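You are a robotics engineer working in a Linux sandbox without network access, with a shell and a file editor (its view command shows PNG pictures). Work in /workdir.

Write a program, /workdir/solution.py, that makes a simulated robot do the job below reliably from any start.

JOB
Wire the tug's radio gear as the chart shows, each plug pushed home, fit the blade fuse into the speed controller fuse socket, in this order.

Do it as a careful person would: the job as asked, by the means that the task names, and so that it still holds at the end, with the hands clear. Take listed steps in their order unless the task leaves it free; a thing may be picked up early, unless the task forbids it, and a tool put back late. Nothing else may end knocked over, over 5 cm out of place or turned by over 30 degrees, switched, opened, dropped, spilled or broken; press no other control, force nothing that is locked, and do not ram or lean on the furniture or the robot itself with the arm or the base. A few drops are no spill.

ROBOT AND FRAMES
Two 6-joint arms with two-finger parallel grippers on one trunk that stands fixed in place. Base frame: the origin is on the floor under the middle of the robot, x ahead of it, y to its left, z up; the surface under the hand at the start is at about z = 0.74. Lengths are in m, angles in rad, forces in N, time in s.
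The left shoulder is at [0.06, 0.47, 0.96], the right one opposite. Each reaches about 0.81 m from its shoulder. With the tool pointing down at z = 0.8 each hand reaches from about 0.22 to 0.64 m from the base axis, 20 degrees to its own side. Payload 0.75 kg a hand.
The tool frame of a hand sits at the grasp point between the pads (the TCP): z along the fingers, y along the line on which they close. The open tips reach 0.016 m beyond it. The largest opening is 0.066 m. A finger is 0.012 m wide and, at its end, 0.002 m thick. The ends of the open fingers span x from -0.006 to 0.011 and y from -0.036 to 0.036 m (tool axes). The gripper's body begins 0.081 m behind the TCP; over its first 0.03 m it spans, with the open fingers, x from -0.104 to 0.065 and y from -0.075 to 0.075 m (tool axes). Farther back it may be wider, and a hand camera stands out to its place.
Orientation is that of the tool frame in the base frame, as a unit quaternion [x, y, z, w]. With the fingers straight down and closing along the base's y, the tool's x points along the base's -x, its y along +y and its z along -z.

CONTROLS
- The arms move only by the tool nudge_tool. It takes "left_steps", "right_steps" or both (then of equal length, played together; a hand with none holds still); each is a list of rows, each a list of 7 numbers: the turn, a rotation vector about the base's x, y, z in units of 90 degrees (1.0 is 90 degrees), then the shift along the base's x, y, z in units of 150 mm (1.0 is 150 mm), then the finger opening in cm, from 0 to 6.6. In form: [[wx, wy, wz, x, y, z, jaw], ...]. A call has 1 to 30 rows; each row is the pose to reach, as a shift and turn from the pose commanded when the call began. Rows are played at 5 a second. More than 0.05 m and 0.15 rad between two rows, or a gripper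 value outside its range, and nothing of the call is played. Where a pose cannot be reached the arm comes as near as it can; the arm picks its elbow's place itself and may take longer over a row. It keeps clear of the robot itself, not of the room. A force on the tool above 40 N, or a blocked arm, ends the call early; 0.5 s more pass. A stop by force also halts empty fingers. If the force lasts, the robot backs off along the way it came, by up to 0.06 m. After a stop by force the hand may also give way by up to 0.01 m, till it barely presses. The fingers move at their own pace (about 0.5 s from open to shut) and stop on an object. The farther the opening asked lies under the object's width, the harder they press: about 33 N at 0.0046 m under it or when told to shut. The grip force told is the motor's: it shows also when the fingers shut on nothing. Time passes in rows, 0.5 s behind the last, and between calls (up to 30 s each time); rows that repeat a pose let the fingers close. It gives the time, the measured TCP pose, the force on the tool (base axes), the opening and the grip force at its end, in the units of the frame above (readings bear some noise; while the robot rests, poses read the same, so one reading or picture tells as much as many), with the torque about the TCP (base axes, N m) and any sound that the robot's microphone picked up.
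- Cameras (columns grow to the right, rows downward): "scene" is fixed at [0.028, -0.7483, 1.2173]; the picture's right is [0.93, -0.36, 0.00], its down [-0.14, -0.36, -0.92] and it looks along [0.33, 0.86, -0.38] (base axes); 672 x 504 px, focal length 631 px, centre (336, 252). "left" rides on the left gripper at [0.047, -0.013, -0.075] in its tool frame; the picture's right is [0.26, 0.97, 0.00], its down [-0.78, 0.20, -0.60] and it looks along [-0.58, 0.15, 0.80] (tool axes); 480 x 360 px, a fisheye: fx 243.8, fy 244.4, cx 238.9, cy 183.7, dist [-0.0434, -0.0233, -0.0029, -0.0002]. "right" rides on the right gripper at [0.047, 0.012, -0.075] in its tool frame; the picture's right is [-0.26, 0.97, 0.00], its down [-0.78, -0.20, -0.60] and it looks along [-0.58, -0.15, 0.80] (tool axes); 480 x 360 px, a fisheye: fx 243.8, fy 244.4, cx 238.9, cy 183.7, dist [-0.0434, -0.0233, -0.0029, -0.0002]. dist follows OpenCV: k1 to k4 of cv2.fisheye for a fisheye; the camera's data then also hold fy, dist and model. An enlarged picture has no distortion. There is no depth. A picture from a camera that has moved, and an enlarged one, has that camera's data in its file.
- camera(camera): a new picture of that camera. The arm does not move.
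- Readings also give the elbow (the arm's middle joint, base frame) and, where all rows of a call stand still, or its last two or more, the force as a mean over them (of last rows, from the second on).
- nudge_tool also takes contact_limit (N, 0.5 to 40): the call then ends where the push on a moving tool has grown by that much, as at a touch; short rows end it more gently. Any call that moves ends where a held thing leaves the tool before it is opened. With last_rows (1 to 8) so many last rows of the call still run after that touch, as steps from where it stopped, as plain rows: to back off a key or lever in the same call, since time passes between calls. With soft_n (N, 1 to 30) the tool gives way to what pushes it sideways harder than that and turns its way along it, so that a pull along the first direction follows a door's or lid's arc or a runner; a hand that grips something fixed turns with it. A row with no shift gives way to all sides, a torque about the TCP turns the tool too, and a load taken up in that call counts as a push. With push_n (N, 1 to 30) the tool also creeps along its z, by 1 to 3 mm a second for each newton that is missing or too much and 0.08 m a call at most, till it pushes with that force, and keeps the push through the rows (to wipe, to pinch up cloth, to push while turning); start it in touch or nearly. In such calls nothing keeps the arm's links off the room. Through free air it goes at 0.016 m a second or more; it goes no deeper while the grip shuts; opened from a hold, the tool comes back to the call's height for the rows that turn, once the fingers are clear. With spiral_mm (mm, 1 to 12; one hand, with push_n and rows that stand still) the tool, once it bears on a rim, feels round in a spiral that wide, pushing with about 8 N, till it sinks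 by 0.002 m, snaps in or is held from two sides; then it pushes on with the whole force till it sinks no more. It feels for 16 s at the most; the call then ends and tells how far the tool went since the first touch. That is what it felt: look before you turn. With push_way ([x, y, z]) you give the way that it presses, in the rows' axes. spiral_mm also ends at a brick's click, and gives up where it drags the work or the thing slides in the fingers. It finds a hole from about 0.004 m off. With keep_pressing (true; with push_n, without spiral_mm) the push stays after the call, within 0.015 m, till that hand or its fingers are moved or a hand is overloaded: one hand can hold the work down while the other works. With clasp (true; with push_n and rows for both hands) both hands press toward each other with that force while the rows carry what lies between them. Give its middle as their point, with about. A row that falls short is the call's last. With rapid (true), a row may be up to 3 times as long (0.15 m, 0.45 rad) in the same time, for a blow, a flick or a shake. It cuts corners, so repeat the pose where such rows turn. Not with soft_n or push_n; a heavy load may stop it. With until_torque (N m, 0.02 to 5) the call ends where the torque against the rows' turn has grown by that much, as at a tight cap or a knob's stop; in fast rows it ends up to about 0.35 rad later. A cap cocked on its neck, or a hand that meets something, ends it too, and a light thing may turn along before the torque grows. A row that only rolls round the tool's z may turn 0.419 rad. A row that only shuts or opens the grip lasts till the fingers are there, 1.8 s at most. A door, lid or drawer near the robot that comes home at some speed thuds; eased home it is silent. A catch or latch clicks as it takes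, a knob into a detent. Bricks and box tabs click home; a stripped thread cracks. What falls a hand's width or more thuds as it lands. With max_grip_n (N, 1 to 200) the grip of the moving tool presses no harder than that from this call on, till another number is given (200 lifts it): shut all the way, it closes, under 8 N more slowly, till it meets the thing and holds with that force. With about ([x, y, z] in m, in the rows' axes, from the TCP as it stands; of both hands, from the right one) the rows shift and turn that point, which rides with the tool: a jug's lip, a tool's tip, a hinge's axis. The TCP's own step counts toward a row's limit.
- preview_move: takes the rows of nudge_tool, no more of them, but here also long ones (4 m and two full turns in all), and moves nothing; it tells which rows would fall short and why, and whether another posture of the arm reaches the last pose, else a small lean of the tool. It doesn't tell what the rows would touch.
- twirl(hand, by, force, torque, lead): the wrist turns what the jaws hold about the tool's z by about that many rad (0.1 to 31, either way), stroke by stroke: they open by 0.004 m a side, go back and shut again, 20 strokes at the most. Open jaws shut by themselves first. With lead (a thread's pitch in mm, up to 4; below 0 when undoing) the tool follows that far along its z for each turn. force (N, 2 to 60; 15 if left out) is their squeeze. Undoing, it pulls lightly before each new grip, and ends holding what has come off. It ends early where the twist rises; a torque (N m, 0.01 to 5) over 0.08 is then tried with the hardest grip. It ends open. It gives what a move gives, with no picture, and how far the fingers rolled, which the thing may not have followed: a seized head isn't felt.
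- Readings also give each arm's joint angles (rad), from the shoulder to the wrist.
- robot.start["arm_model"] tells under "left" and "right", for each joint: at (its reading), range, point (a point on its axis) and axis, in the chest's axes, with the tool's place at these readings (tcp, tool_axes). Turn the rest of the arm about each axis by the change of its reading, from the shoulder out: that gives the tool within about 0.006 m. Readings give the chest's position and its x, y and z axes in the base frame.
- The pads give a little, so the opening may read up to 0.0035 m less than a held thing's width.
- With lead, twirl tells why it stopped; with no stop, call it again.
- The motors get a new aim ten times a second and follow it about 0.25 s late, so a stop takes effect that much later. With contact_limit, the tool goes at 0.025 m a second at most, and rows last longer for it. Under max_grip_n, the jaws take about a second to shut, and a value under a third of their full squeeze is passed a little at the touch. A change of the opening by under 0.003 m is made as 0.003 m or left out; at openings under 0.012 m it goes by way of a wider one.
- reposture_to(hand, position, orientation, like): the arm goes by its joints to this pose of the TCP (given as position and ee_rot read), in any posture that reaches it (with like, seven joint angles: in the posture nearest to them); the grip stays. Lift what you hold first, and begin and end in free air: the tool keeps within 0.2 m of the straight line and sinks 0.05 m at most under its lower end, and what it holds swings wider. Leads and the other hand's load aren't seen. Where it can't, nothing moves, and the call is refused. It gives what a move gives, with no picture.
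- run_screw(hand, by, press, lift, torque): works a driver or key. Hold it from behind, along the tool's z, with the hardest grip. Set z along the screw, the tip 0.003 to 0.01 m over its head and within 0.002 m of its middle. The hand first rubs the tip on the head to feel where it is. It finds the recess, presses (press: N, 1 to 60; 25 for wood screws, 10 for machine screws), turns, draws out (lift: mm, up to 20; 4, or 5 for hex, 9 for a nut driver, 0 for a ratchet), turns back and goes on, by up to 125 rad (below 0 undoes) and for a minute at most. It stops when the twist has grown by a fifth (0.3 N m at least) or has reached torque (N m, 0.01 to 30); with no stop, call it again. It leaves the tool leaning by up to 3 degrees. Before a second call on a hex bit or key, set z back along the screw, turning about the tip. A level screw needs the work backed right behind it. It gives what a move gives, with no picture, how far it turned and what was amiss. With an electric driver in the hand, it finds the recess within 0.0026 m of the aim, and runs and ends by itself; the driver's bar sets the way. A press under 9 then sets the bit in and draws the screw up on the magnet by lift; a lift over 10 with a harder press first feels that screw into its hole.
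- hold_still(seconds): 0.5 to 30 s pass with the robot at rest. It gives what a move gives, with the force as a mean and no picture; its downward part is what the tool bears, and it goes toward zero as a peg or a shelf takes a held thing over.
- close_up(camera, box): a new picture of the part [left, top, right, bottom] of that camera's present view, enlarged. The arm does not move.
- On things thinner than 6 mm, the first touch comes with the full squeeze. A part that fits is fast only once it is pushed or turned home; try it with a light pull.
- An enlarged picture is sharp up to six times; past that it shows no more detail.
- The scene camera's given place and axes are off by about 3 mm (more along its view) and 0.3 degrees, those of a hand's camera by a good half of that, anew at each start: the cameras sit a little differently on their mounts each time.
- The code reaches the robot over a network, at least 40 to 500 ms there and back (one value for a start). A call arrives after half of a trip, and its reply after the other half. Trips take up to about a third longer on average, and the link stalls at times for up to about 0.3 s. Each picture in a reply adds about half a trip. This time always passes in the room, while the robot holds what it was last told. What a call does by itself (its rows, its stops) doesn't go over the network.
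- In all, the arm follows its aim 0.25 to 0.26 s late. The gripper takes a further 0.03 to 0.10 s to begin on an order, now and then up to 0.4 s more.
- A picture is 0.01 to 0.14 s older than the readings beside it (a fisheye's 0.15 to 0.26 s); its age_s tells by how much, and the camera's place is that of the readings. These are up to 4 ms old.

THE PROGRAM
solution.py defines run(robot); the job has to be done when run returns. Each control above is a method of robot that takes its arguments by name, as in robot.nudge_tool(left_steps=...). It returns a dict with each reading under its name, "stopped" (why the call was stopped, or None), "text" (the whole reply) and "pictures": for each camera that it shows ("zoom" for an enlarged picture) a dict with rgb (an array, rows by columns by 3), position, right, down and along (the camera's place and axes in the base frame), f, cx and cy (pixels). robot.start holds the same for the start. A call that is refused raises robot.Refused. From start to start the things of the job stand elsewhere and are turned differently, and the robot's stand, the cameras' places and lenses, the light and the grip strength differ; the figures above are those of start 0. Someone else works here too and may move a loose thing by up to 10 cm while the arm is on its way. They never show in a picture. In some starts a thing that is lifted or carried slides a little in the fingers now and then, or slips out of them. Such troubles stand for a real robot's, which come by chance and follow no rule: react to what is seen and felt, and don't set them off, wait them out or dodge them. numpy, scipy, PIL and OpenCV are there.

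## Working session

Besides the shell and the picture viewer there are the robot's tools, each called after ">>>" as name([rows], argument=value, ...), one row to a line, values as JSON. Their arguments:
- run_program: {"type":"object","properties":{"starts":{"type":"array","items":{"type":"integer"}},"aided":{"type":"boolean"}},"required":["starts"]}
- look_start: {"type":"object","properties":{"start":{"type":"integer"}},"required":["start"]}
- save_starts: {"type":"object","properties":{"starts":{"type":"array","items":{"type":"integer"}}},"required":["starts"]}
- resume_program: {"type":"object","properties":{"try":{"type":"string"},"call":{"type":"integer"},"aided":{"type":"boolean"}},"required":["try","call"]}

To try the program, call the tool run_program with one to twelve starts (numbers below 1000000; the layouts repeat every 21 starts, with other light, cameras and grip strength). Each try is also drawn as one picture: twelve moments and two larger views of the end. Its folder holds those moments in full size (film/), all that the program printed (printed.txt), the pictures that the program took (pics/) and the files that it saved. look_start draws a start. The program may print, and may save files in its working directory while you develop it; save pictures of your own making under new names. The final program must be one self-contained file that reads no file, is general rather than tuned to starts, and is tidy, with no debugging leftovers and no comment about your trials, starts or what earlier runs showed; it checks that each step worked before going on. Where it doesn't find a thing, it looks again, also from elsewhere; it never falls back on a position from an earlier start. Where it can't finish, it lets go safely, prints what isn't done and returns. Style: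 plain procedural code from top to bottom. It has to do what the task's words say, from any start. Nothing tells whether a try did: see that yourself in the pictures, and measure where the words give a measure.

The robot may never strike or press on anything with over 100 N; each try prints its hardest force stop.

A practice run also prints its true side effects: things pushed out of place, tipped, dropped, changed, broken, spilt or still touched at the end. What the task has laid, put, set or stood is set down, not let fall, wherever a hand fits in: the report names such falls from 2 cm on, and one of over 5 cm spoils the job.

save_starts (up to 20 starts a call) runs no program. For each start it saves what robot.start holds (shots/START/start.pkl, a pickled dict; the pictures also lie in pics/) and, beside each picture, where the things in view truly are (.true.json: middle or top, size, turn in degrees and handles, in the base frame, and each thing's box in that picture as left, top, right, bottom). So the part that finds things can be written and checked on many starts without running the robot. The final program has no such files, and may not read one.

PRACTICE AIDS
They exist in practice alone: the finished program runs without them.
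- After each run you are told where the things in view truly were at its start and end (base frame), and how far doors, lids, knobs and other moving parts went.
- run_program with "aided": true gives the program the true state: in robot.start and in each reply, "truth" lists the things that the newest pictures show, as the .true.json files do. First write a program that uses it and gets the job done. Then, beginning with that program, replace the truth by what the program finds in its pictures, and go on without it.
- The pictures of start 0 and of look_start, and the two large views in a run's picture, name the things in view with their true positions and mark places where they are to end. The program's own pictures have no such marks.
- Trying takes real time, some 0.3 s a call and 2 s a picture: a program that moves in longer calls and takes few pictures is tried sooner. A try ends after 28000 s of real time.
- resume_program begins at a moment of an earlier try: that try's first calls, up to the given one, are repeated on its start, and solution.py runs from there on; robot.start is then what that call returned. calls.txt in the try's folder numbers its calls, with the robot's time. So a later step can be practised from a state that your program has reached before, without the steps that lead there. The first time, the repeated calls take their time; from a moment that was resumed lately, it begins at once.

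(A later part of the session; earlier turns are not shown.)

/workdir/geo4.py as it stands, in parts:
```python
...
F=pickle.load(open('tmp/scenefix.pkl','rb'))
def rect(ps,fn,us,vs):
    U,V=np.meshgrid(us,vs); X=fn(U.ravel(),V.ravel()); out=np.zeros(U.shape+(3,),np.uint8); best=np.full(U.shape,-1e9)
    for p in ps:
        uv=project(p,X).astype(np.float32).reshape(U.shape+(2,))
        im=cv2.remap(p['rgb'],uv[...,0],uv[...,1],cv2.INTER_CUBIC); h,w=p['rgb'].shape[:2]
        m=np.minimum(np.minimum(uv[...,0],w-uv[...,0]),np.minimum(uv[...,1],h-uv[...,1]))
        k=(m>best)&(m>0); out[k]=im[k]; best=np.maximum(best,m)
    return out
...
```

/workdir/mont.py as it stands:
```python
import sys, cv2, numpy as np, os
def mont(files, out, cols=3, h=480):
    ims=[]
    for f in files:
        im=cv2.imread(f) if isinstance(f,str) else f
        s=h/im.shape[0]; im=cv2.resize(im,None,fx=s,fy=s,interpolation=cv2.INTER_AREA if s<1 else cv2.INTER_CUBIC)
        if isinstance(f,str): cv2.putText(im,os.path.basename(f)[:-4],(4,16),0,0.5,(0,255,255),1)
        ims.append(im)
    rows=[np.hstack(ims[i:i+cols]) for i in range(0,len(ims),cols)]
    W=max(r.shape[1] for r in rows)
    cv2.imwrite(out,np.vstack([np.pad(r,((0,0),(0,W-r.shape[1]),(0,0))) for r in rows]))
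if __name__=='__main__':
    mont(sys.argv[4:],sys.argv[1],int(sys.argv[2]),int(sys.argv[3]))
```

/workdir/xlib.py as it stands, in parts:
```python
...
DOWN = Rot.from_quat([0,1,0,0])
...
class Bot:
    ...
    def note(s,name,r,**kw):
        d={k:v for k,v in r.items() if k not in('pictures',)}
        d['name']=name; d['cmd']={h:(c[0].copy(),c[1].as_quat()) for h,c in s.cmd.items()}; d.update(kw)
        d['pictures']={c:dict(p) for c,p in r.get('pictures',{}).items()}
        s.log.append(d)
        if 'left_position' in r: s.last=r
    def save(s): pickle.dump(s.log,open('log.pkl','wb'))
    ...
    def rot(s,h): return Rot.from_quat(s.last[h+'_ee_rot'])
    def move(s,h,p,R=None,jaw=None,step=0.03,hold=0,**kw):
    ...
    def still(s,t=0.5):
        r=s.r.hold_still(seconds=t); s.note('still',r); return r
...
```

View /workdir/tmp/a.png

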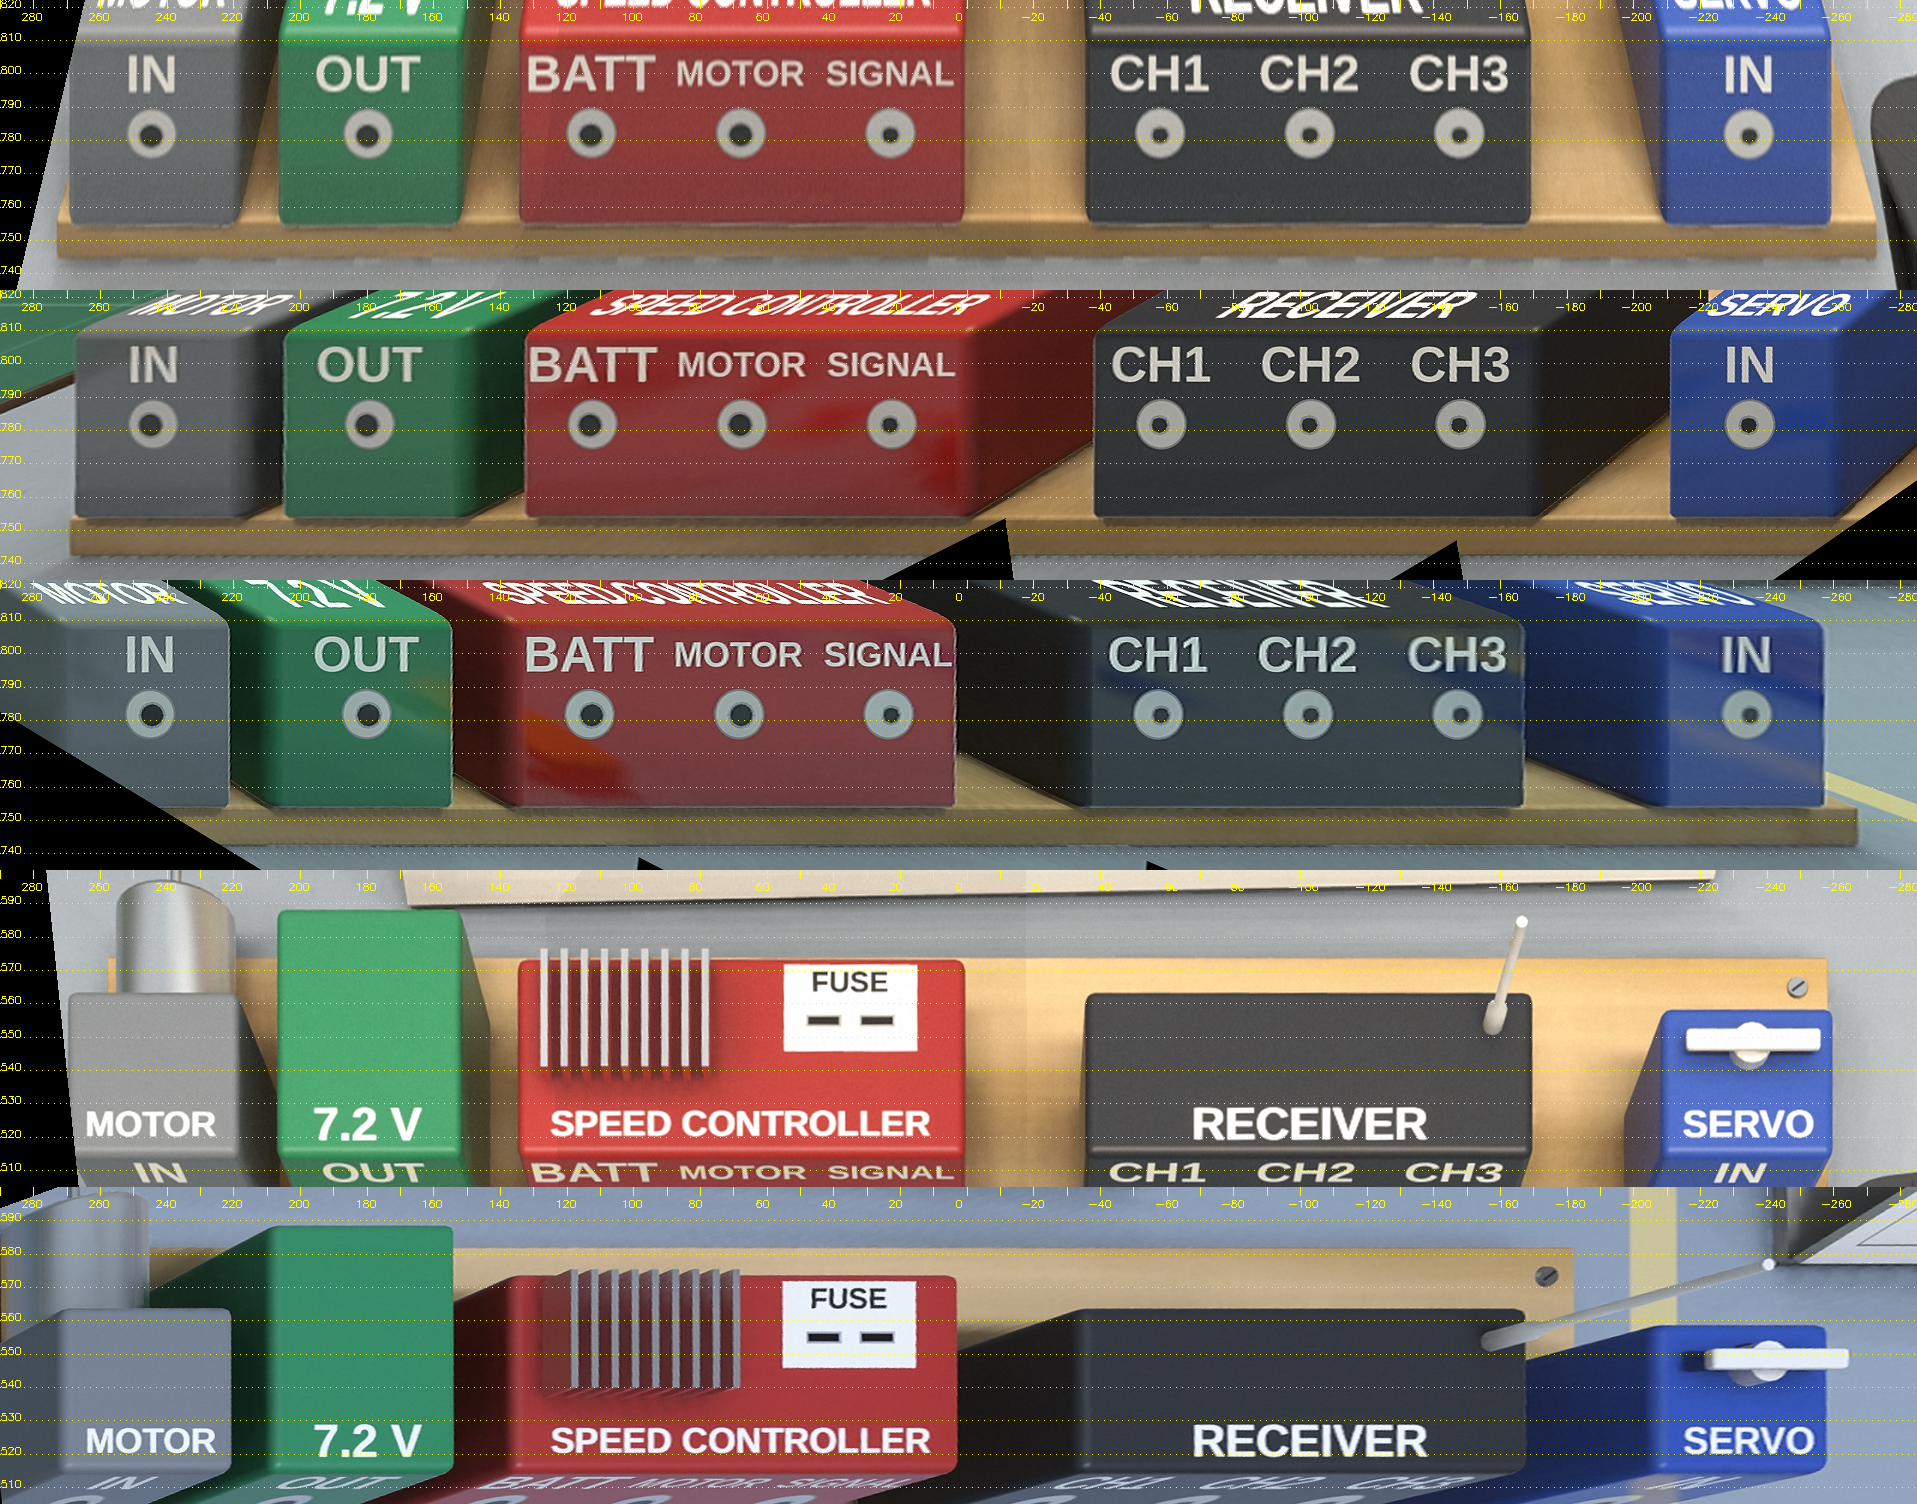

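```bash
cd /workdir && cat > geo5.py <<'EOF'
from geo4 import *
from PIL import Image, ImageDraw, ImageFont
from scipy.optimize import minimize
def glyphs(text,sw=2):
    font=ImageFont.load_default(size=100)
    im=Image.new('L',(1000,200)); ImageDraw.Draw(im).text((20,20),text,fill=255,font=font,stroke_width=sw,stroke_fill=255)
    return np.asarray(im.crop(im.getbbox()),np.float32)/255
W=[('IN',0,245,800,15,11),('OUT',0,180,800,31,11),('BATT',0,113,800,38,11),('MOTOR',0,68,800,38,7.5),('SIGNAL',0,23,800,38,7.5),('CH1',0,-58,800,29,11),('CH2',0,-103,800,29,11),('CH3',0,-148,800,29,11),('IN',0,-235,800,15,11),
('MOTOR',1,245,524,38,7.5),('7.2 V',1,180,524,32,10),('SPEED',1,107,524,36,8),('CONTROLLER',1,48,524,75,8),('RECEIVER',1,-103,524,70,10),('SERVO',1,-235,524,39,8)]
st=0.25; outs=[]
for text,top,y,v,w,h in W:
    us=np.arange(-w/2-3,w/2+3,st); vs=np.arange(-h/2-2.5,h/2+2.5,st)
    fn=(lambda a,b:np.c_[(v-b)/1e3,(y-a)/1e3,0*a+0.8101]) if top else (lambda a,b:np.c_[0*a+0.5149,(y-a)/1e3,(v-b)/1e3])
    ims=[rect(F[s],fn,us,vs).min(2).astype(np.float32) for s in ((8,10) if top else (8,0,3))]
    ims=[(i-i.mean())/i.std() for i in ims if i.min()>0 or (i==0).mean()<0.02]; I=np.mean(ims,0)
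    best=None
    for sw in (2,3,4):
        G=cv2.GaussianBlur(np.pad(glyphs(text,sw),40),(0,0),3); gh,gw=np.array(G.shape)-80
        def ren(q):
            U,V=np.meshgrid(us,vs); return cv2.remap(G,((U-q[0])/q[2]*gw+gw/2+39.5).astype(np.float32),((V-q[1])/q[3]*gh+gh/2+39.5).astype(np.float32),cv2.INTER_LINEAR)
        f=lambda q:-np.corrcoef(ren(q).ravel(),I.ravel())[0,1]
        o=min([minimize(f,[0,0,w+d,h],method='Nelder-Mead',options=dict(initial_simplex=np.r_[[[0,0,w+d,h]],[0,0,w+d,h]+np.eye(4)*0.6])) for d in(-1,1)],key=lambda o:o.fun)
        if sw==3: best=(o,ren(o.x))
        print('%.2f'%-o.fun,end=' ')
    q=best[0].x; print((text,top,round(y-q[0],1),round(v-q[1],1),round(q[2],1),round(q[3],1)))
    outs.append(np.vstack([(I-I.min())/(np.ptp(I)),best[1]])*255)
H=max(o.shape[0] for o in outs); row=lambda L:np.hstack([np.pad(o,((0,H-o.shape[0]),(0,4))) for o in L])
a,b=row(outs[:9]),row(outs[9:]); Wd=max(a.shape[1],b.shape[1])
cv2.imwrite('tmp/a.png',np.vstack([np.pad(r,((0,0),(0,Wd-r.shape[1]))) for r in(a,b)]))
# fuse label and ring profiles
us=np.arange(-25,25,0.1); vs=np.arange(-20,20,0.1)
I=np.mean([rect(F[s],lambda a,b:np.c_[(555-b)/1e3,(35-a)/1e3,0*a+0.8101],us,vs).min(2).astype(float) for s in(8,10,0)],0)
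def edges(p,ax,th): k=np.where(np.diff((p>th).astype(int)))[0]; return (ax[k]+0.05).round(2)
print('label u',edges(I[240:260].mean(0),us,140),'slot u',edges(I[196:204].mean(0),us,140),'v',edges(I[:,320:340].mean(1),vs,140),'v edge',edges(I[:,400:430].mean(1),vs,140))
for y in(245,180,113,68,23,-58,-103,-148,-235):
    us=np.arange(-10,10,0.05)
    I=rect(F[8],lambda a,b:np.c_[0*a+0.5148,(y-a)/1e3,(781.8-b)/1e3],us,us).min(2).astype(float); p=I[195:205].mean(0)
    print(y,edges(p,us,(p[80:110].mean()+p[190:210].mean())/2+20)-0.025,end=';')
EOF
python3 geo5.py 2>&1 | sed 's/np.float64//g'
```

```text
[ WARN:0@2.740] global loadsave.cpp:1063 imwrite_ Unsupported depth image for selected encoder is fallbacked to CV_8U.
0.97 0.96 0.94 ('IN', 0, (244.7), (799.6), (13.6), (10.9))
0.97 0.97 0.95 ('OUT', 0, (179.5), (799.8), (32.0), (10.8))
0.88 0.88 0.87 ('BATT', 0, (111.8), (799.7), (38.3), (10.7))
0.95 0.95 0.93 ('MOTOR', 0, (68.4), (799.7), (37.6), (7.6))
0.95 0.94 0.92 ('SIGNAL', 0, (23.0), (799.7), (38.2), (7.5))
0.91 0.90 0.89 ('CH1', 0, (-56.9), (799.8), (27.0), (11.0))
0.95 0.94 0.92 ('CH2', 0, (-102.8), (799.8), (29.1), (10.9))
0.95 0.95 0.93 ('CH3', 0, (-147.7), (799.8), (29.2), (10.9))
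0.97 0.97 0.95 ('IN', 0, (-234.6), (799.6), (13.6), (10.9))
0.95 0.95 0.95 ('MOTOR', 1, (245.2), (524.0), (38.1), (7.6))
0.92 0.92 0.91 ('7.2 V', 1, (179.9), (524.0), (32.9), (10.0))
0.95 0.97 0.97 ('SPEED', 1, (106.7), (524.1), (36.4), (7.7))
0.91 0.92 0.93 ('CONTROLLER', 1, (49.0), (524.1), (73.8), (7.7))
0.92 0.93 0.92 ('RECEIVER', 1, (-103.0), (524.1), (69.0), (10.0))
0.95 0.96 0.95 ('SERVO', 1, (-234.5), (524.1), (39.4), (8.3))
label u [-20.05  20.15] slot u [-20.05 -12.75  -3.35   3.25  12.75  20.15] v [-18.55 -16.75 -14.45 -13.55 -12.05 -11.05  -9.65  -8.55  -1.15   1.35
   9.45] v edge [-18.45 -16.75   9.35]
245 [-6.875 -3.375  3.575  7.575];180 [-6.825 -3.375  3.575  7.475];113 [-6.825 -3.625  3.625  7.325];68 [-6.925 -3.575  3.575  7.275];23 [-7.225 -2.425  2.525  7.125];-58 [-7.325 -2.475  2.475  7.025];-103 [-7.325 -2.575  2.475  7.075];-148 [-7.625 -2.625  2.275  6.975];-235 [-7.725 -2.675  2.125  6.875];
```

View /workdir/tmp/a.png

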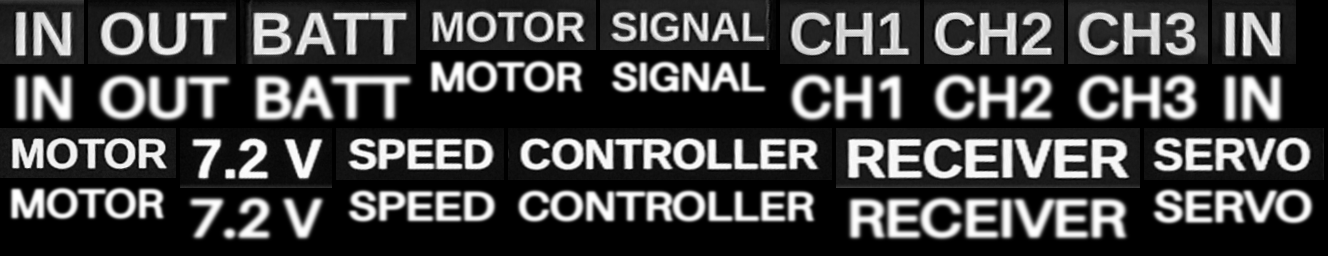

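```bash
mkdir -p /workdir/src && cd /workdir && cat > src/a_base.py <<'EOF'
import itertools

import cv2
import numpy as np
from PIL import Image, ImageDraw, ImageFont
from scipy.optimize import least_squares
from scipy.spatial.transform import Rotation

MM = 0.001
DEG = np.pi / 180
HANDS = ("left", "right")
X, Y, Z = np.eye(3)


# ---------------------------------------------------------------- geometry

def unit(v):
    v = np.asarray(v, float)
    return v / np.linalg.norm(v, axis=-1, keepdims=True)


def turn(vector):
    return Rotation.from_rotvec(np.array(vector, float)).as_matrix()


def turn_vector(matrix):
    return Rotation.from_matrix(matrix[:3, :3]).as_rotvec()


def pose(rotation=np.eye(3), position=(0, 0, 0)):
    result = np.eye(4)
    result[:3, :3], result[:3, 3] = rotation, position
    return result


def inverse(frame):
    return pose(frame[:3, :3].T, -frame[:3, :3].T @ frame[:3, 3])


def place(frame, points):
    return np.asarray(points, float) @ frame[:3, :3].T + frame[:3, 3]


def shifted(frame, shift):
    return pose(frame[:3, :3], frame[:3, 3] + shift)


def varied(frame, change):
    """The frame turned about its own origin by change[:3] and shifted by change[3:]."""
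    return pose(turn(change[:3]) @ frame[:3, :3], frame[:3, 3] + change[3:6])


def wrap(angle):
    return (angle + np.pi) % (2 * np.pi) - np.pi


# ---------------------------------------------------------------- cameras

def camera_pose(view):
    axes = np.array([view["right"], view["down"], view["along"]], float).T
    return pose(Rotation.from_matrix(axes).as_matrix(), view["position"])


def fisheye_radius(view, angle):
    return angle * np.polyval(list(view["dist"])[::-1] + [1], angle ** 2)


def pixels(view, points):
    """Where points given in the camera's frame show in the picture."""
    x, y, z = np.moveaxis(np.asarray(points, float), -1, 0)
    if view.get("model") == "fisheye":
        radius = np.hypot(x, y) + 1e-12
        scale = fisheye_radius(view, np.minimum(np.arctan2(radius, z), 1.35)) / radius
    else:
        scale = 1 / np.maximum(z, 1e-4)
    return np.stack([view["f"] * scale * x + view["cx"],
                     view.get("fy", view["f"]) * scale * y + view["cy"]], -1)


def rays(view, spots):
    """Unit sight lines, in the camera's frame, through pixels."""
    spots = np.asarray(spots, float)
    x = (spots[..., 0] - view["cx"]) / view["f"]
    y = (spots[..., 1] - view["cy"]) / view.get("fy", view["f"])
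    if view.get("model") != "fisheye":
        return unit(np.stack([x, y, np.ones_like(x)], -1))
    radius = np.hypot(x, y) + 1e-12
    angles = np.linspace(0, 1.35, 400)
    angle = np.interp(radius, fisheye_radius(view, angles), angles)
    return np.stack([np.sin(angle) * x / radius, np.sin(angle) * y / radius, np.cos(angle)], -1)


def in_picture(view, spots, margin=2):
    height, width = view["rgb"].shape[:2]
    inside = ((spots[..., 0] >= margin) & (spots[..., 0] < width - margin)
              & (spots[..., 1] >= margin) & (spots[..., 1] < height - margin))
    if view.get("model") == "fisheye":
        inside &= np.hypot(spots[..., 0] - view["cx"], spots[..., 1] - view["cy"]) < 0.95 * view["f"]
    return inside


def sample(image, spots):
    spots = np.asarray(spots, np.float32)
    return cv2.remap(image, spots[..., 0], spots[..., 1], cv2.INTER_LINEAR, borderMode=cv2.BORDER_REPLICATE)


def meet_plane(origin, directions, point, normal):
    return origin + directions * (np.dot(point - origin, normal) / (directions @ normal))[..., None]


def peak_offset(before, top, after):
    bend = before - 2 * top + after
    return np.where(bend < -1e-9, np.clip(0.5 * (before - after) / np.minimum(bend, -1e-9), -0.5, 0.5), 0)
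EOF
cat > src/b_board.py <<'EOF'


# ---------------------------------------------------------------- the gear
# Board frame: the origin is on the table under the middle of the units' front
# faces, x points into the faces, y to the left, z up.

SOCKET_Z, TOP_Z = 0.042, 0.070
SOCKETS = {"motor IN": 0.245, "battery OUT": 0.180, "BATT": 0.113, "MOTOR": 0.068, "SIGNAL": 0.023,
           "CH1": -0.058, "CH2": -0.103, "CH3": -0.148, "servo IN": -0.235}
CHART = {"red": ("battery OUT", "BATT"), "yellow": ("motor IN", "MOTOR"),
         "blue": ("SIGNAL", "CH2"), "green": ("CH1", "servo IN")}
FUSE_SOCKET = np.array([0.040, 0.035, TOP_Z])

# Lettering in mm: text, y of its middle, width, height.
FRONT_WORDS = [("IN", 245, 13.6, 10.9), ("OUT", 179.7, 32, 10.8), ("BATT", 111.9, 38.3, 10.7),
               ("MOTOR", 68.4, 37.6, 7.6), ("SIGNAL", 23, 38.2, 7.5), ("CH1", -57, 27, 11),
               ("CH2", -103, 29.1, 10.9), ("CH3", -147.9, 29.2, 10.9), ("IN", -235, 13.6, 10.9)]
TOP_WORDS = [("MOTOR", 245.5, 38.1, 7.6), ("7.2 V", 180.1, 32.9, 10), ("SPEED", 106.8, 36.4, 7.7),
             ("CONTROLLER", 49, 73.9, 7.7), ("RECEIVER", -103.2, 69.1, 10), ("SERVO", -234.9, 39.4, 8.3)]
FINE = 0.125


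def canvas(width, height):
    """Coordinates in mm, to the right and downward, of a finely drawn patch."""
    axes = [(np.arange(n) - (n - 1) / 2) * FINE for n in (8 * int(round(s / FINE / 8)) for s in (width, height))]
    return np.meshgrid(*axes)


def lettering(text, u, v, width, height):
    sheet = Image.new("L", (1000, 200))
    ImageDraw.Draw(sheet).text((20, 20), text, fill=255, font=ImageFont.load_default(size=100), stroke_width=3)
    ink = np.pad(np.asarray(sheet.crop(sheet.getbbox()), np.float32) / 255, 1)
    rows, columns = ink.shape
    return sample(ink, np.stack([u / width * (columns - 2) + (columns - 1) / 2,
                                 v / height * (rows - 2) + (rows - 1) / 2], -1))


def board_marks():
    """The white marks on the gear: name, middle, the way down in the patch, the patch."""
    marks = []
    for name, y in SOCKETS.items():
        radius = np.hypot(*canvas(19, 19))
        marks.append((name, (0, y, SOCKET_Z), -Z, (radius < 7.2) & (radius > (3.5 if y > 0.05 else 2.5))))
    for words, x, z, down in ((FRONT_WORDS, 0, 0.060, -Z), (TOP_WORDS, 0.009, TOP_Z, -X)):
        for text, y, width, height in words:
            patch = lettering(text, *canvas(width + 2, height + 4), width, height)
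            marks.append(("word " + text, (x, y * MM, z), down, patch))
    u, v = canvas(45, 27)
    v = v - 1
    label = (abs(u) < 20.1) & (v < 9.4) & ~((abs(abs(u) - 8) < 4.7) & (abs(v) < 1.25))
    marks.append(("fuse label", FUSE_SOCKET + MM * X, -X, label * (1 - lettering("FUSE", u, v + 11.5, 23, 6))))
    return [(name, np.array(middle), down, patch.astype(np.float32)) for name, middle, down, patch in marks]


MARKS = board_marks()


def match_mark(view, white, camera, mark, reach, step):
    """The best matches of a mark within reach of its expected place: (score, sight line)."""
    _, middle, down, patch = mark
    to_camera = inverse(camera)
    sight = middle - camera[:3, 3]
    facing = np.dot(unit(sight), np.cross(-Y, down))
    if facing < 0.2 or not in_picture(view, pixels(view, place(to_camera, middle)), 0):
        return []
    pixel = np.linalg.norm(sight) / view["f"] / step
    patch = cv2.resize(patch, None, fx=FINE * MM / step, fy=FINE * MM / step, interpolation=cv2.INTER_AREA)
    patch = cv2.GaussianBlur(patch, (0, 0), sigmaX=max(0.5, 0.6 * pixel), sigmaY=max(0.5, 0.6 * pixel / facing))
    extra = np.ceil(np.array([reach / max(facing, 0.5), reach]) / step).astype(int) + 1
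    v, u = [(np.arange(n) - (n - 1) / 2) * step for n in patch.shape + 2 * extra]
    grid = middle + u[None, :, None] * -Y + v[:, None, None] * down
    seen = sample(white, pixels(view, place(to_camera, grid)))
    scores = cv2.matchTemplate(seen, patch, cv2.TM_CCOEFF_NORMED)
    tops = (scores == cv2.dilate(scores, np.ones((5, 5)))) & (scores > 0.62)
    found = []
    for row, column in np.argwhere(tops[1:-1, 1:-1]) + 1:
        dv = row - extra[0] + peak_offset(*scores[row - 1:row + 2, column])
        du = column - extra[1] + peak_offset(*scores[row, column - 1:column + 2])
        found.append((scores[row, column], unit(place(to_camera, middle + step * (du * -Y + dv * down)))))
    return sorted(found, key=lambda match: -match[0])[:3]


def whiteness(view, camera, step):
    blur = 0.4 * step * view["f"] / max(np.hypot(camera[0, 3], camera[2, 3] - SOCKET_Z), 0.05)
    return cv2.GaussianBlur(view["rgb"].min(2).astype(np.float32), (0, 0), max(blur, 0.3))


def fit_camera(prior, doubt, points, sights, errors, start=None):
    """The camera pose that sees the points along the sight lines, held near a prior pose."""
    def misfit(change):
        seen = unit(place(inverse(varied(prior, change)), points))
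        return np.r_[((seen - sights) / errors[:, None]).ravel(), 0.5 * change / np.repeat(doubt, 3)]

    first = np.zeros(6) if start is None else np.r_[turn_vector(start @ inverse(prior)), start[:3, 3] - prior[:3, 3]]
    fit = least_squares(misfit, first, loss="soft_l1", x_scale=np.repeat([0.01, 0.002], 3))
    return varied(prior, fit.x), np.linalg.norm(fit.fun[:-6].reshape(-1, 3), axis=1)


def search_board(view, prior, doubt):
    """A rough camera pose in the board frame, from the marks that agree with each other."""
    white = whiteness(view, prior, MM)
    index, scores, sights = [], [], []
    for i, mark in enumerate(MARKS):
        reach = min(0.06, 2 * (doubt[0] * np.linalg.norm(mark[1] - prior[:3, 3]) + doubt[1]))
        for score, sight in match_mark(view, white, prior, mark, reach, MM):
            index.append(i), scores.append(score), sights.append(sight)
    if len(set(index)) < 3:
        return None
    index, scores, sights = np.array(index), np.array(scores), np.array(sights)
    points = np.array([MARKS[i][1] for i in index])
    ranges = np.linalg.norm(points - prior[:3, 3], axis=1)
    expected = unit(place(inverse(prior), points))
    best, chosen = 0, []
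    for a, b in itertools.combinations(np.argsort(-scores)[:25], 2):
        if index[a] == index[b]:
            continue
        swing = Rotation.align_vectors(sights[[a, b]], expected[[a, b]])[0]
        misses = np.linalg.norm(swing.apply(expected) - sights, axis=1) * ranges
        votes = (scores - 0.5) * np.exp(-(misses / 0.005) ** 2)
        agreeing = [max(np.flatnonzero(index == i), key=votes.__getitem__) for i in set(index[misses < 0.007])]
        if votes[agreeing].sum() > best:
            best, chosen = votes[agreeing].sum(), agreeing
    if len(chosen) < 3:
        return None
    return fit_camera(prior, doubt, points[chosen], sights[chosen], MM / ranges[chosen])[0]


def refine_board(view, prior, doubt, start, reach=0.005):
    """The camera pose in the board frame, and the sight lines of the marks that fit it."""
    camera, sighted = start, {}
    white = whiteness(view, start, 0.5 * MM)
    for radius in (reach, 0.002):
        found = [(mark, match) for mark in MARKS for match in match_mark(view, white, camera, mark, radius, 0.5 * MM)[:1]
                 if match[0] > 0.72]
        if not found:
            return None, {}
        points = np.array([mark[1] for mark, _ in found])
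        sights = np.array([match[1] for _, match in found])
        errors = np.array([(0.15 / view["f"] + 0.1 * MM / np.linalg.norm(mark[1] - camera[:3, 3]))
                           * (1 + 12 * max(0, 0.9 - match[0])) for mark, match in found])
        camera, misses = fit_camera(prior, doubt, points, sights, errors, camera)
        sighted = {(mark[0], mark[1][1]): (miss, match[0]) for (mark, match), miss in zip(found, misses) if miss < 4}
    return camera, sighted
EOF
cat > dev.py <<'EOF'
import glob,pickle,time,sys
for f in sorted(glob.glob('/workdir/src/*.py')): exec(open(f).read())
from mont import mont
np.set_printoptions(precision=4,suppress=True,linewidth=200)
def tool_pose(e,h): return pose(Rotation.from_quat(e[h+'_ee_rot']).as_matrix(),e[h+'_position'])
EOF
cat > t1.py <<'EOF'
from dev import *
for s in (8,3,0,10):
    L=pickle.load(open(f'runs/004_start{s}/log.pkl','rb')); yo=L[0]['yo']; B=pose(position=[0.515,yo,0.74])
    for i,e in enumerate(L):
        if e['name']=='zoom' and e['cam']!='scene':
            v=e['pictures']['zoom']; h=e['cam']; C=inverse(B)@camera_pose(v); t=time.time()
            doubt=(4*DEG,0.008)
            c=search_board(v,C,doubt)
            if c is None: print(s,h,'none'); continue
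            c,ok=refine_board(v,C,doubt,c)
            T=inverse(B)@tool_pose(L[i-1],h); Tt=c@inverse(C)@T
            E=inverse(T)@Tt
            print(s,h[0],T[:3,3].round(2),'n',len(ok),'miss %.2f sc %.2f'%tuple(np.mean(list(ok.values()),0)),'rot(tool)',(turn_vector(E)/DEG).round(1),'tcp mm',((Tt-T)[:3,3]/MM).round(1),'cam',((c-C)[:3,3]/MM).round(1),'%.2fs'%(time.time()-t))
EOF
python3 t1.py
```

```text
8 l [-0.1   0.17  0.1 ] n 6 miss 0.81 sc 0.95 rot(tool) [ 0.   0.9 -4.5] tcp mm [-0.8  4.2  1.9] cam [1.5 0.6 2.7] 0.06s
8 l [-0.03  0.17  0.14] n 10 miss 0.59 sc 0.93 rot(tool) [ 0.3  1.  -4. ] tcp mm [-2.6  6.7  1.6] cam [-0.7  3.8  3.1] 0.06s
8 l [-0.08  0.09  0.11] n 10 miss 0.54 sc 0.92 rot(tool) [ 0.3  1.4 -3.2] tcp mm [-1.1  6.5  3.2] cam [1.4 4.3 4.6] 0.07s
8 l [-0.07  0.09  0.11] n 5 miss 0.71 sc 0.95 rot(tool) [ 0.2  1.2 -3.5] tcp mm [-2.   5.9  2.4] cam [0.3 3.3 3.8] 0.07s
8 r [-0.1  -0.08  0.1 ] n 9 miss 0.60 sc 0.94 rot(tool) [ 0.9  0.2 -5.4] tcp mm [ 2.1 -2.3 -0.6] cam [ 1.4 -5.7 -0.6] 0.07s
8 r [-0.03 -0.08  0.12] n 8 miss 0.43 sc 0.96 rot(tool) [ 0.8 -0.1 -5.7] tcp mm [ 1.5 -2.6 -0.6] cam [ 0.5 -6.4 -1. ] 0.06s
8 r [-0.1  -0.2   0.09] n 5 miss 0.79 sc 0.97 rot(tool) [ 0.3  0.3 -5.6] tcp mm [ 1.2 -1.7  0.2] cam [ 0.6 -6.1  0.5] 0.05s
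8 r [-0.03 -0.2   0.12] n 6 miss 0.54 sc 0.95 rot(tool) [ 0.3  0.2 -5.7] tcp mm [ 1.1 -2.3 -0.4] cam [ 0.4 -6.8 -0.5] 0.05s
3 l [-0.1   0.17  0.1 ] n 8 miss 0.81 sc 0.93 rot(tool) [-1.9 -1.5  3.1] tcp mm [ 1.8  1.5 -2. ] cam [-0.8  1.7 -3.6] 0.06s
3 l [-0.03  0.17  0.14] n 9 miss 0.61 sc 0.94 rot(tool) [-1.6 -1.5  3.4] tcp mm [ 1.5  0.3 -0.5] cam [-0.7  1.2 -2.8] 0.07s
3 l [-0.1   0.07  0.1 ] n 10 miss 0.88 sc 0.93 rot(tool) [-1.8 -0.9  2.8] tcp mm [ 3.3  1.5 -0.7] cam [ 1.5  1.5 -1.9] 0.08s
3 l [-0.03  0.07  0.14] n 12 miss 0.79 sc 0.92 rot(tool) [-1.7 -1.6  3. ] tcp mm [ 2.2  0.1 -0.1] cam [ 0.1  0.4 -2.6] 0.07s
3 r [-0.1  -0.08  0.1 ] n 7 miss 0.49 sc 0.96 rot(tool) [-0.9  0.3  0.3] tcp mm [ 0.  -0.7 -2.2] cam [ 0.4 -1.6 -1.8] 0.07s
3 r [-0.03 -0.08  0.14] n 10 miss 0.34 sc 0.93 rot(tool) [-0.7  0.3  0.4] tcp mm [-0.  -1.4 -1.6] cam [ 0.4 -2.  -1. ] 0.07s
3 r [-0.1  -0.2   0.09] n 5 miss 0.86 sc 0.97 rot(tool) [-1.1  0.1  0.7] tcp mm [ 0.2 -0.1 -1.8] cam [ 0.6 -1.  -1.4] 0.05s
3 r [-0.03 -0.2   0.12] n 6 miss 0.62 sc 0.94 rot(tool) [-1.   0.2  0.7] tcp mm [ 0.  -1.9 -1.5] cam [ 0.3 -2.7 -1. ] 0.05s
0 l [-0.1   0.17  0.1 ] n 8 miss 0.75 sc 0.93 rot(tool) [ 2.1 -1.  -0.6] tcp mm [-4.4 -2.8 -0.1] cam [-5.7 -0.5 -0.6] 0.06s
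0 l [-0.03  0.17  0.13] n 9 miss 0.49 sc 0.94 rot(tool) [ 1.9 -1.  -0.7] tcp mm [-5.4 -1.8  0.4] cam [-6.4  0.1 -0.3] 0.06s
0 l [-0.1   0.07  0.1 ] n 10 miss 0.80 sc 0.95 rot(tool) [ 2.1  0.1 -0.3] tcp mm [-4.6 -3.1  1.3] cam [-4.4 -0.6  1.8] 0.08s
0 l [-0.03  0.07  0.13] n 12 miss 0.81 sc 0.94 rot(tool) [ 1.9 -0.2 -0.5] tcp mm [-5.4 -2.2  0. ] cam [-5.6 -0.   0.1] 0.08s
0 r [-0.1  -0.08  0.1 ] n 9 miss 0.55 sc 0.96 rot(tool) [ 0.9 -1.4 -1.8] tcp mm [-1.5  2.4 -2.4] cam [-3.7  2.  -3.8] 0.08s
0 r [-0.03 -0.08  0.14] n 9 miss 0.36 sc 0.95 rot(tool) [ 0.5 -1.7 -2.2] tcp mm [-2.6  2.8 -1.8] cam [-4.7  1.5 -4. ] 0.07s
0 r [-0.1  -0.2   0.09] n 5 miss 0.80 sc 0.97 rot(tool) [ 0.6 -1.3 -2.2] tcp mm [-2.1  1.2 -1.2] cam [-4.3  0.  -2.5] 0.05s
0 r [-0.03 -0.2   0.12] n 7 miss 0.65 sc 0.95 rot(tool) [ 0.5 -1.4 -2.4] tcp mm [-2.8  2.8 -1.1] cam [-4.6  1.4 -3. ] 0.06s
10 l [-0.1   0.17  0.1 ] n 7 miss 0.89 sc 0.95 rot(tool) [-0.3  0.8  0.3] tcp mm [ 0.2  4.8 -1.7] cam [ 1.2  4.6 -1.1] 0.06s
10 l [-0.03  0.17  0.13] n 8 miss 0.46 sc 0.93 rot(tool) [-0.6  0.9  0.3] tcp mm [ 0.2  5.8 -2.1] cam [ 1.1  5.3 -1.2] 0.06s
10 l [-0.09  0.07  0.1 ] n 11 miss 0.80 sc 0.92 rot(tool) [-0.6  1.6  0.5] tcp mm [ 1.4  5.3 -0.2] cam [3.4 5.  1. ] 0.08s
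10 l [-0.03  0.07  0.14] n 11 miss 0.67 sc 0.93 rot(tool) [-0.6  1.1  0.5] tcp mm [ 0.6  6.1 -1.9] cam [ 1.6  5.7 -0.8] 0.07s
10 r [-0.1  -0.08  0.1 ] n 7 miss 0.48 sc 0.95 rot(tool) [ 2.6 -3.2 -5.3] tcp mm [ 3.3  4.  -1.3] cam [-1.9  2.6 -4.7] 0.07s
10 r [-0.03 -0.08  0.13] n 9 miss 0.33 sc 0.95 rot(tool) [ 1.9 -3.2 -5.7] tcp mm [2.7 6.6 2.4] cam [-1.5  3.8 -2.2] 0.06s
10 r [-0.1  -0.2   0.09] n 5 miss 0.79 sc 0.96 rot(tool) [ 2.7 -2.2 -6.1] tcp mm [ 3.6  2.6 -0.7] cam [-0.6  0.7 -3.2] 0.05s
10 r [-0.03 -0.2   0.13] n 7 miss 0.59 sc 0.95 rot(tool) [ 1.9 -2.4 -6.4] tcp mm [3.1 6.1 1.6] cam [-0.5  2.9 -1.9] 0.05s
```

```bash
cd /workdir && cat xlib.py > solution.py; cat >> solution.py <<'EOF'
def run(robot):
    b=Bot(robot); st=robot.start
    b.note('start',st)
    R=Rot.from_rotvec([0,-0.35,0])*DOWN
    for h,p0 in (('left',np.array([0.45,0.2,0.84])),('right',np.array([0.45,-0.04,0.84]))):
        b.move(h,p0,R,jaw=1.5)
        for ax in (0,1,2):
            e=np.eye(3)[ax]
            b.move(h,p0-0.03*e); b.move(h,p0,step=0.01); b.still(0.5); b.still(2)
            for k in (1,2,3,2,1,0,-1,-2,-3,-4,-5,-6,-8,-10): b.move(h,p0+0.003*k*e)
            b.still(1); b.still(5)
        b.move(h,p0)
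        for ax in (0,1,2):
            e=np.eye(3)[ax]
            for k in (10,0,1,2,3,2,1,0,-1,-2,-3): b.move(h,p0,Rot.from_rotvec(0.01*k*e)*R)
        b.move(h,p0,R)
        b.move(h,[0.25,0.3*np.sign(p0[1]),1.0],DOWN)
    b.save()
EOF
```

```text
(no output)
```

>>> run_program(starts=[1])

```text
start 1: the program ran to its end; ended at 232 s after 194 calls; force stops 0; side effects: none; picture: runs/005_start1/film.png
truly, at the start (base frame, m): red lead middle [0.418, 0.146, 0.743]; red plug middle [0.369, 0.267, 0.747], turned -160.0 degrees; red plug middle [0.472, 0.026, 0.747], turned 22.0 degrees; yellow lead middle [0.232, 0.087, 0.743]; yellow plug middle [0.214, 0.268, 0.747], turned -1.0 degrees; yellow plug middle [0.251, -0.094, 0.747], turned 2.0 degrees; blue lead middle [0.44, 0.073, 0.744]; blue plug middle [0.395, 0.216, 0.746], turned 26.0 degrees; blue plug middle [0.466, -0.073, 0.746], turned -172.0 degrees; green lead middle [0.428, 0.17, 0.745]; green plug middle [0.439, 0.348, 0.746], turned -3.0 degrees; green plug middle [0.415, -0.009, 0.746], turned 177.0 degrees; blade fuse middle [0.313, 0.34, 0.744], turned -58.0 degrees; propeller nozzle middle [0.315, -0.31, 0.758], turned -90.0 degrees; new propeller middle [0.455, -0.3, 0.757], turned -90.0 degrees
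truly, at the end (base frame, m): red lead middle [0.418, 0.146, 0.743]; red plug middle [0.369, 0.267, 0.747], turned -160.0 degrees; red plug middle [0.472, 0.026, 0.747], turned 22.0 degrees; yellow lead middle [0.232, 0.087, 0.743]; yellow plug middle [0.214, 0.268, 0.747], turned -1.0 degrees; yellow plug middle [0.251, -0.094, 0.747], turned 2.0 degrees; blue lead middle [0.44, 0.073, 0.744]; blue plug middle [0.395, 0.216, 0.746], turned 26.0 degrees; blue plug middle [0.466, -0.073, 0.746], turned -172.0 degrees; green lead middle [0.428, 0.17, 0.745]; green plug middle [0.439, 0.348, 0.746], turned -3.0 degrees; green plug middle [0.415, -0.009, 0.746], turned 177.0 degrees; blade fuse middle [0.313, 0.34, 0.744], turned -58.0 degrees; propeller nozzle middle [0.315, -0.31, 0.758], turned -90.0 degrees; spinner nut middle [0.285, -0.44, 0.752], turned -90.0 degrees; new propeller middle [0.455, -0.3, 0.757], turned -90.0 degrees
```

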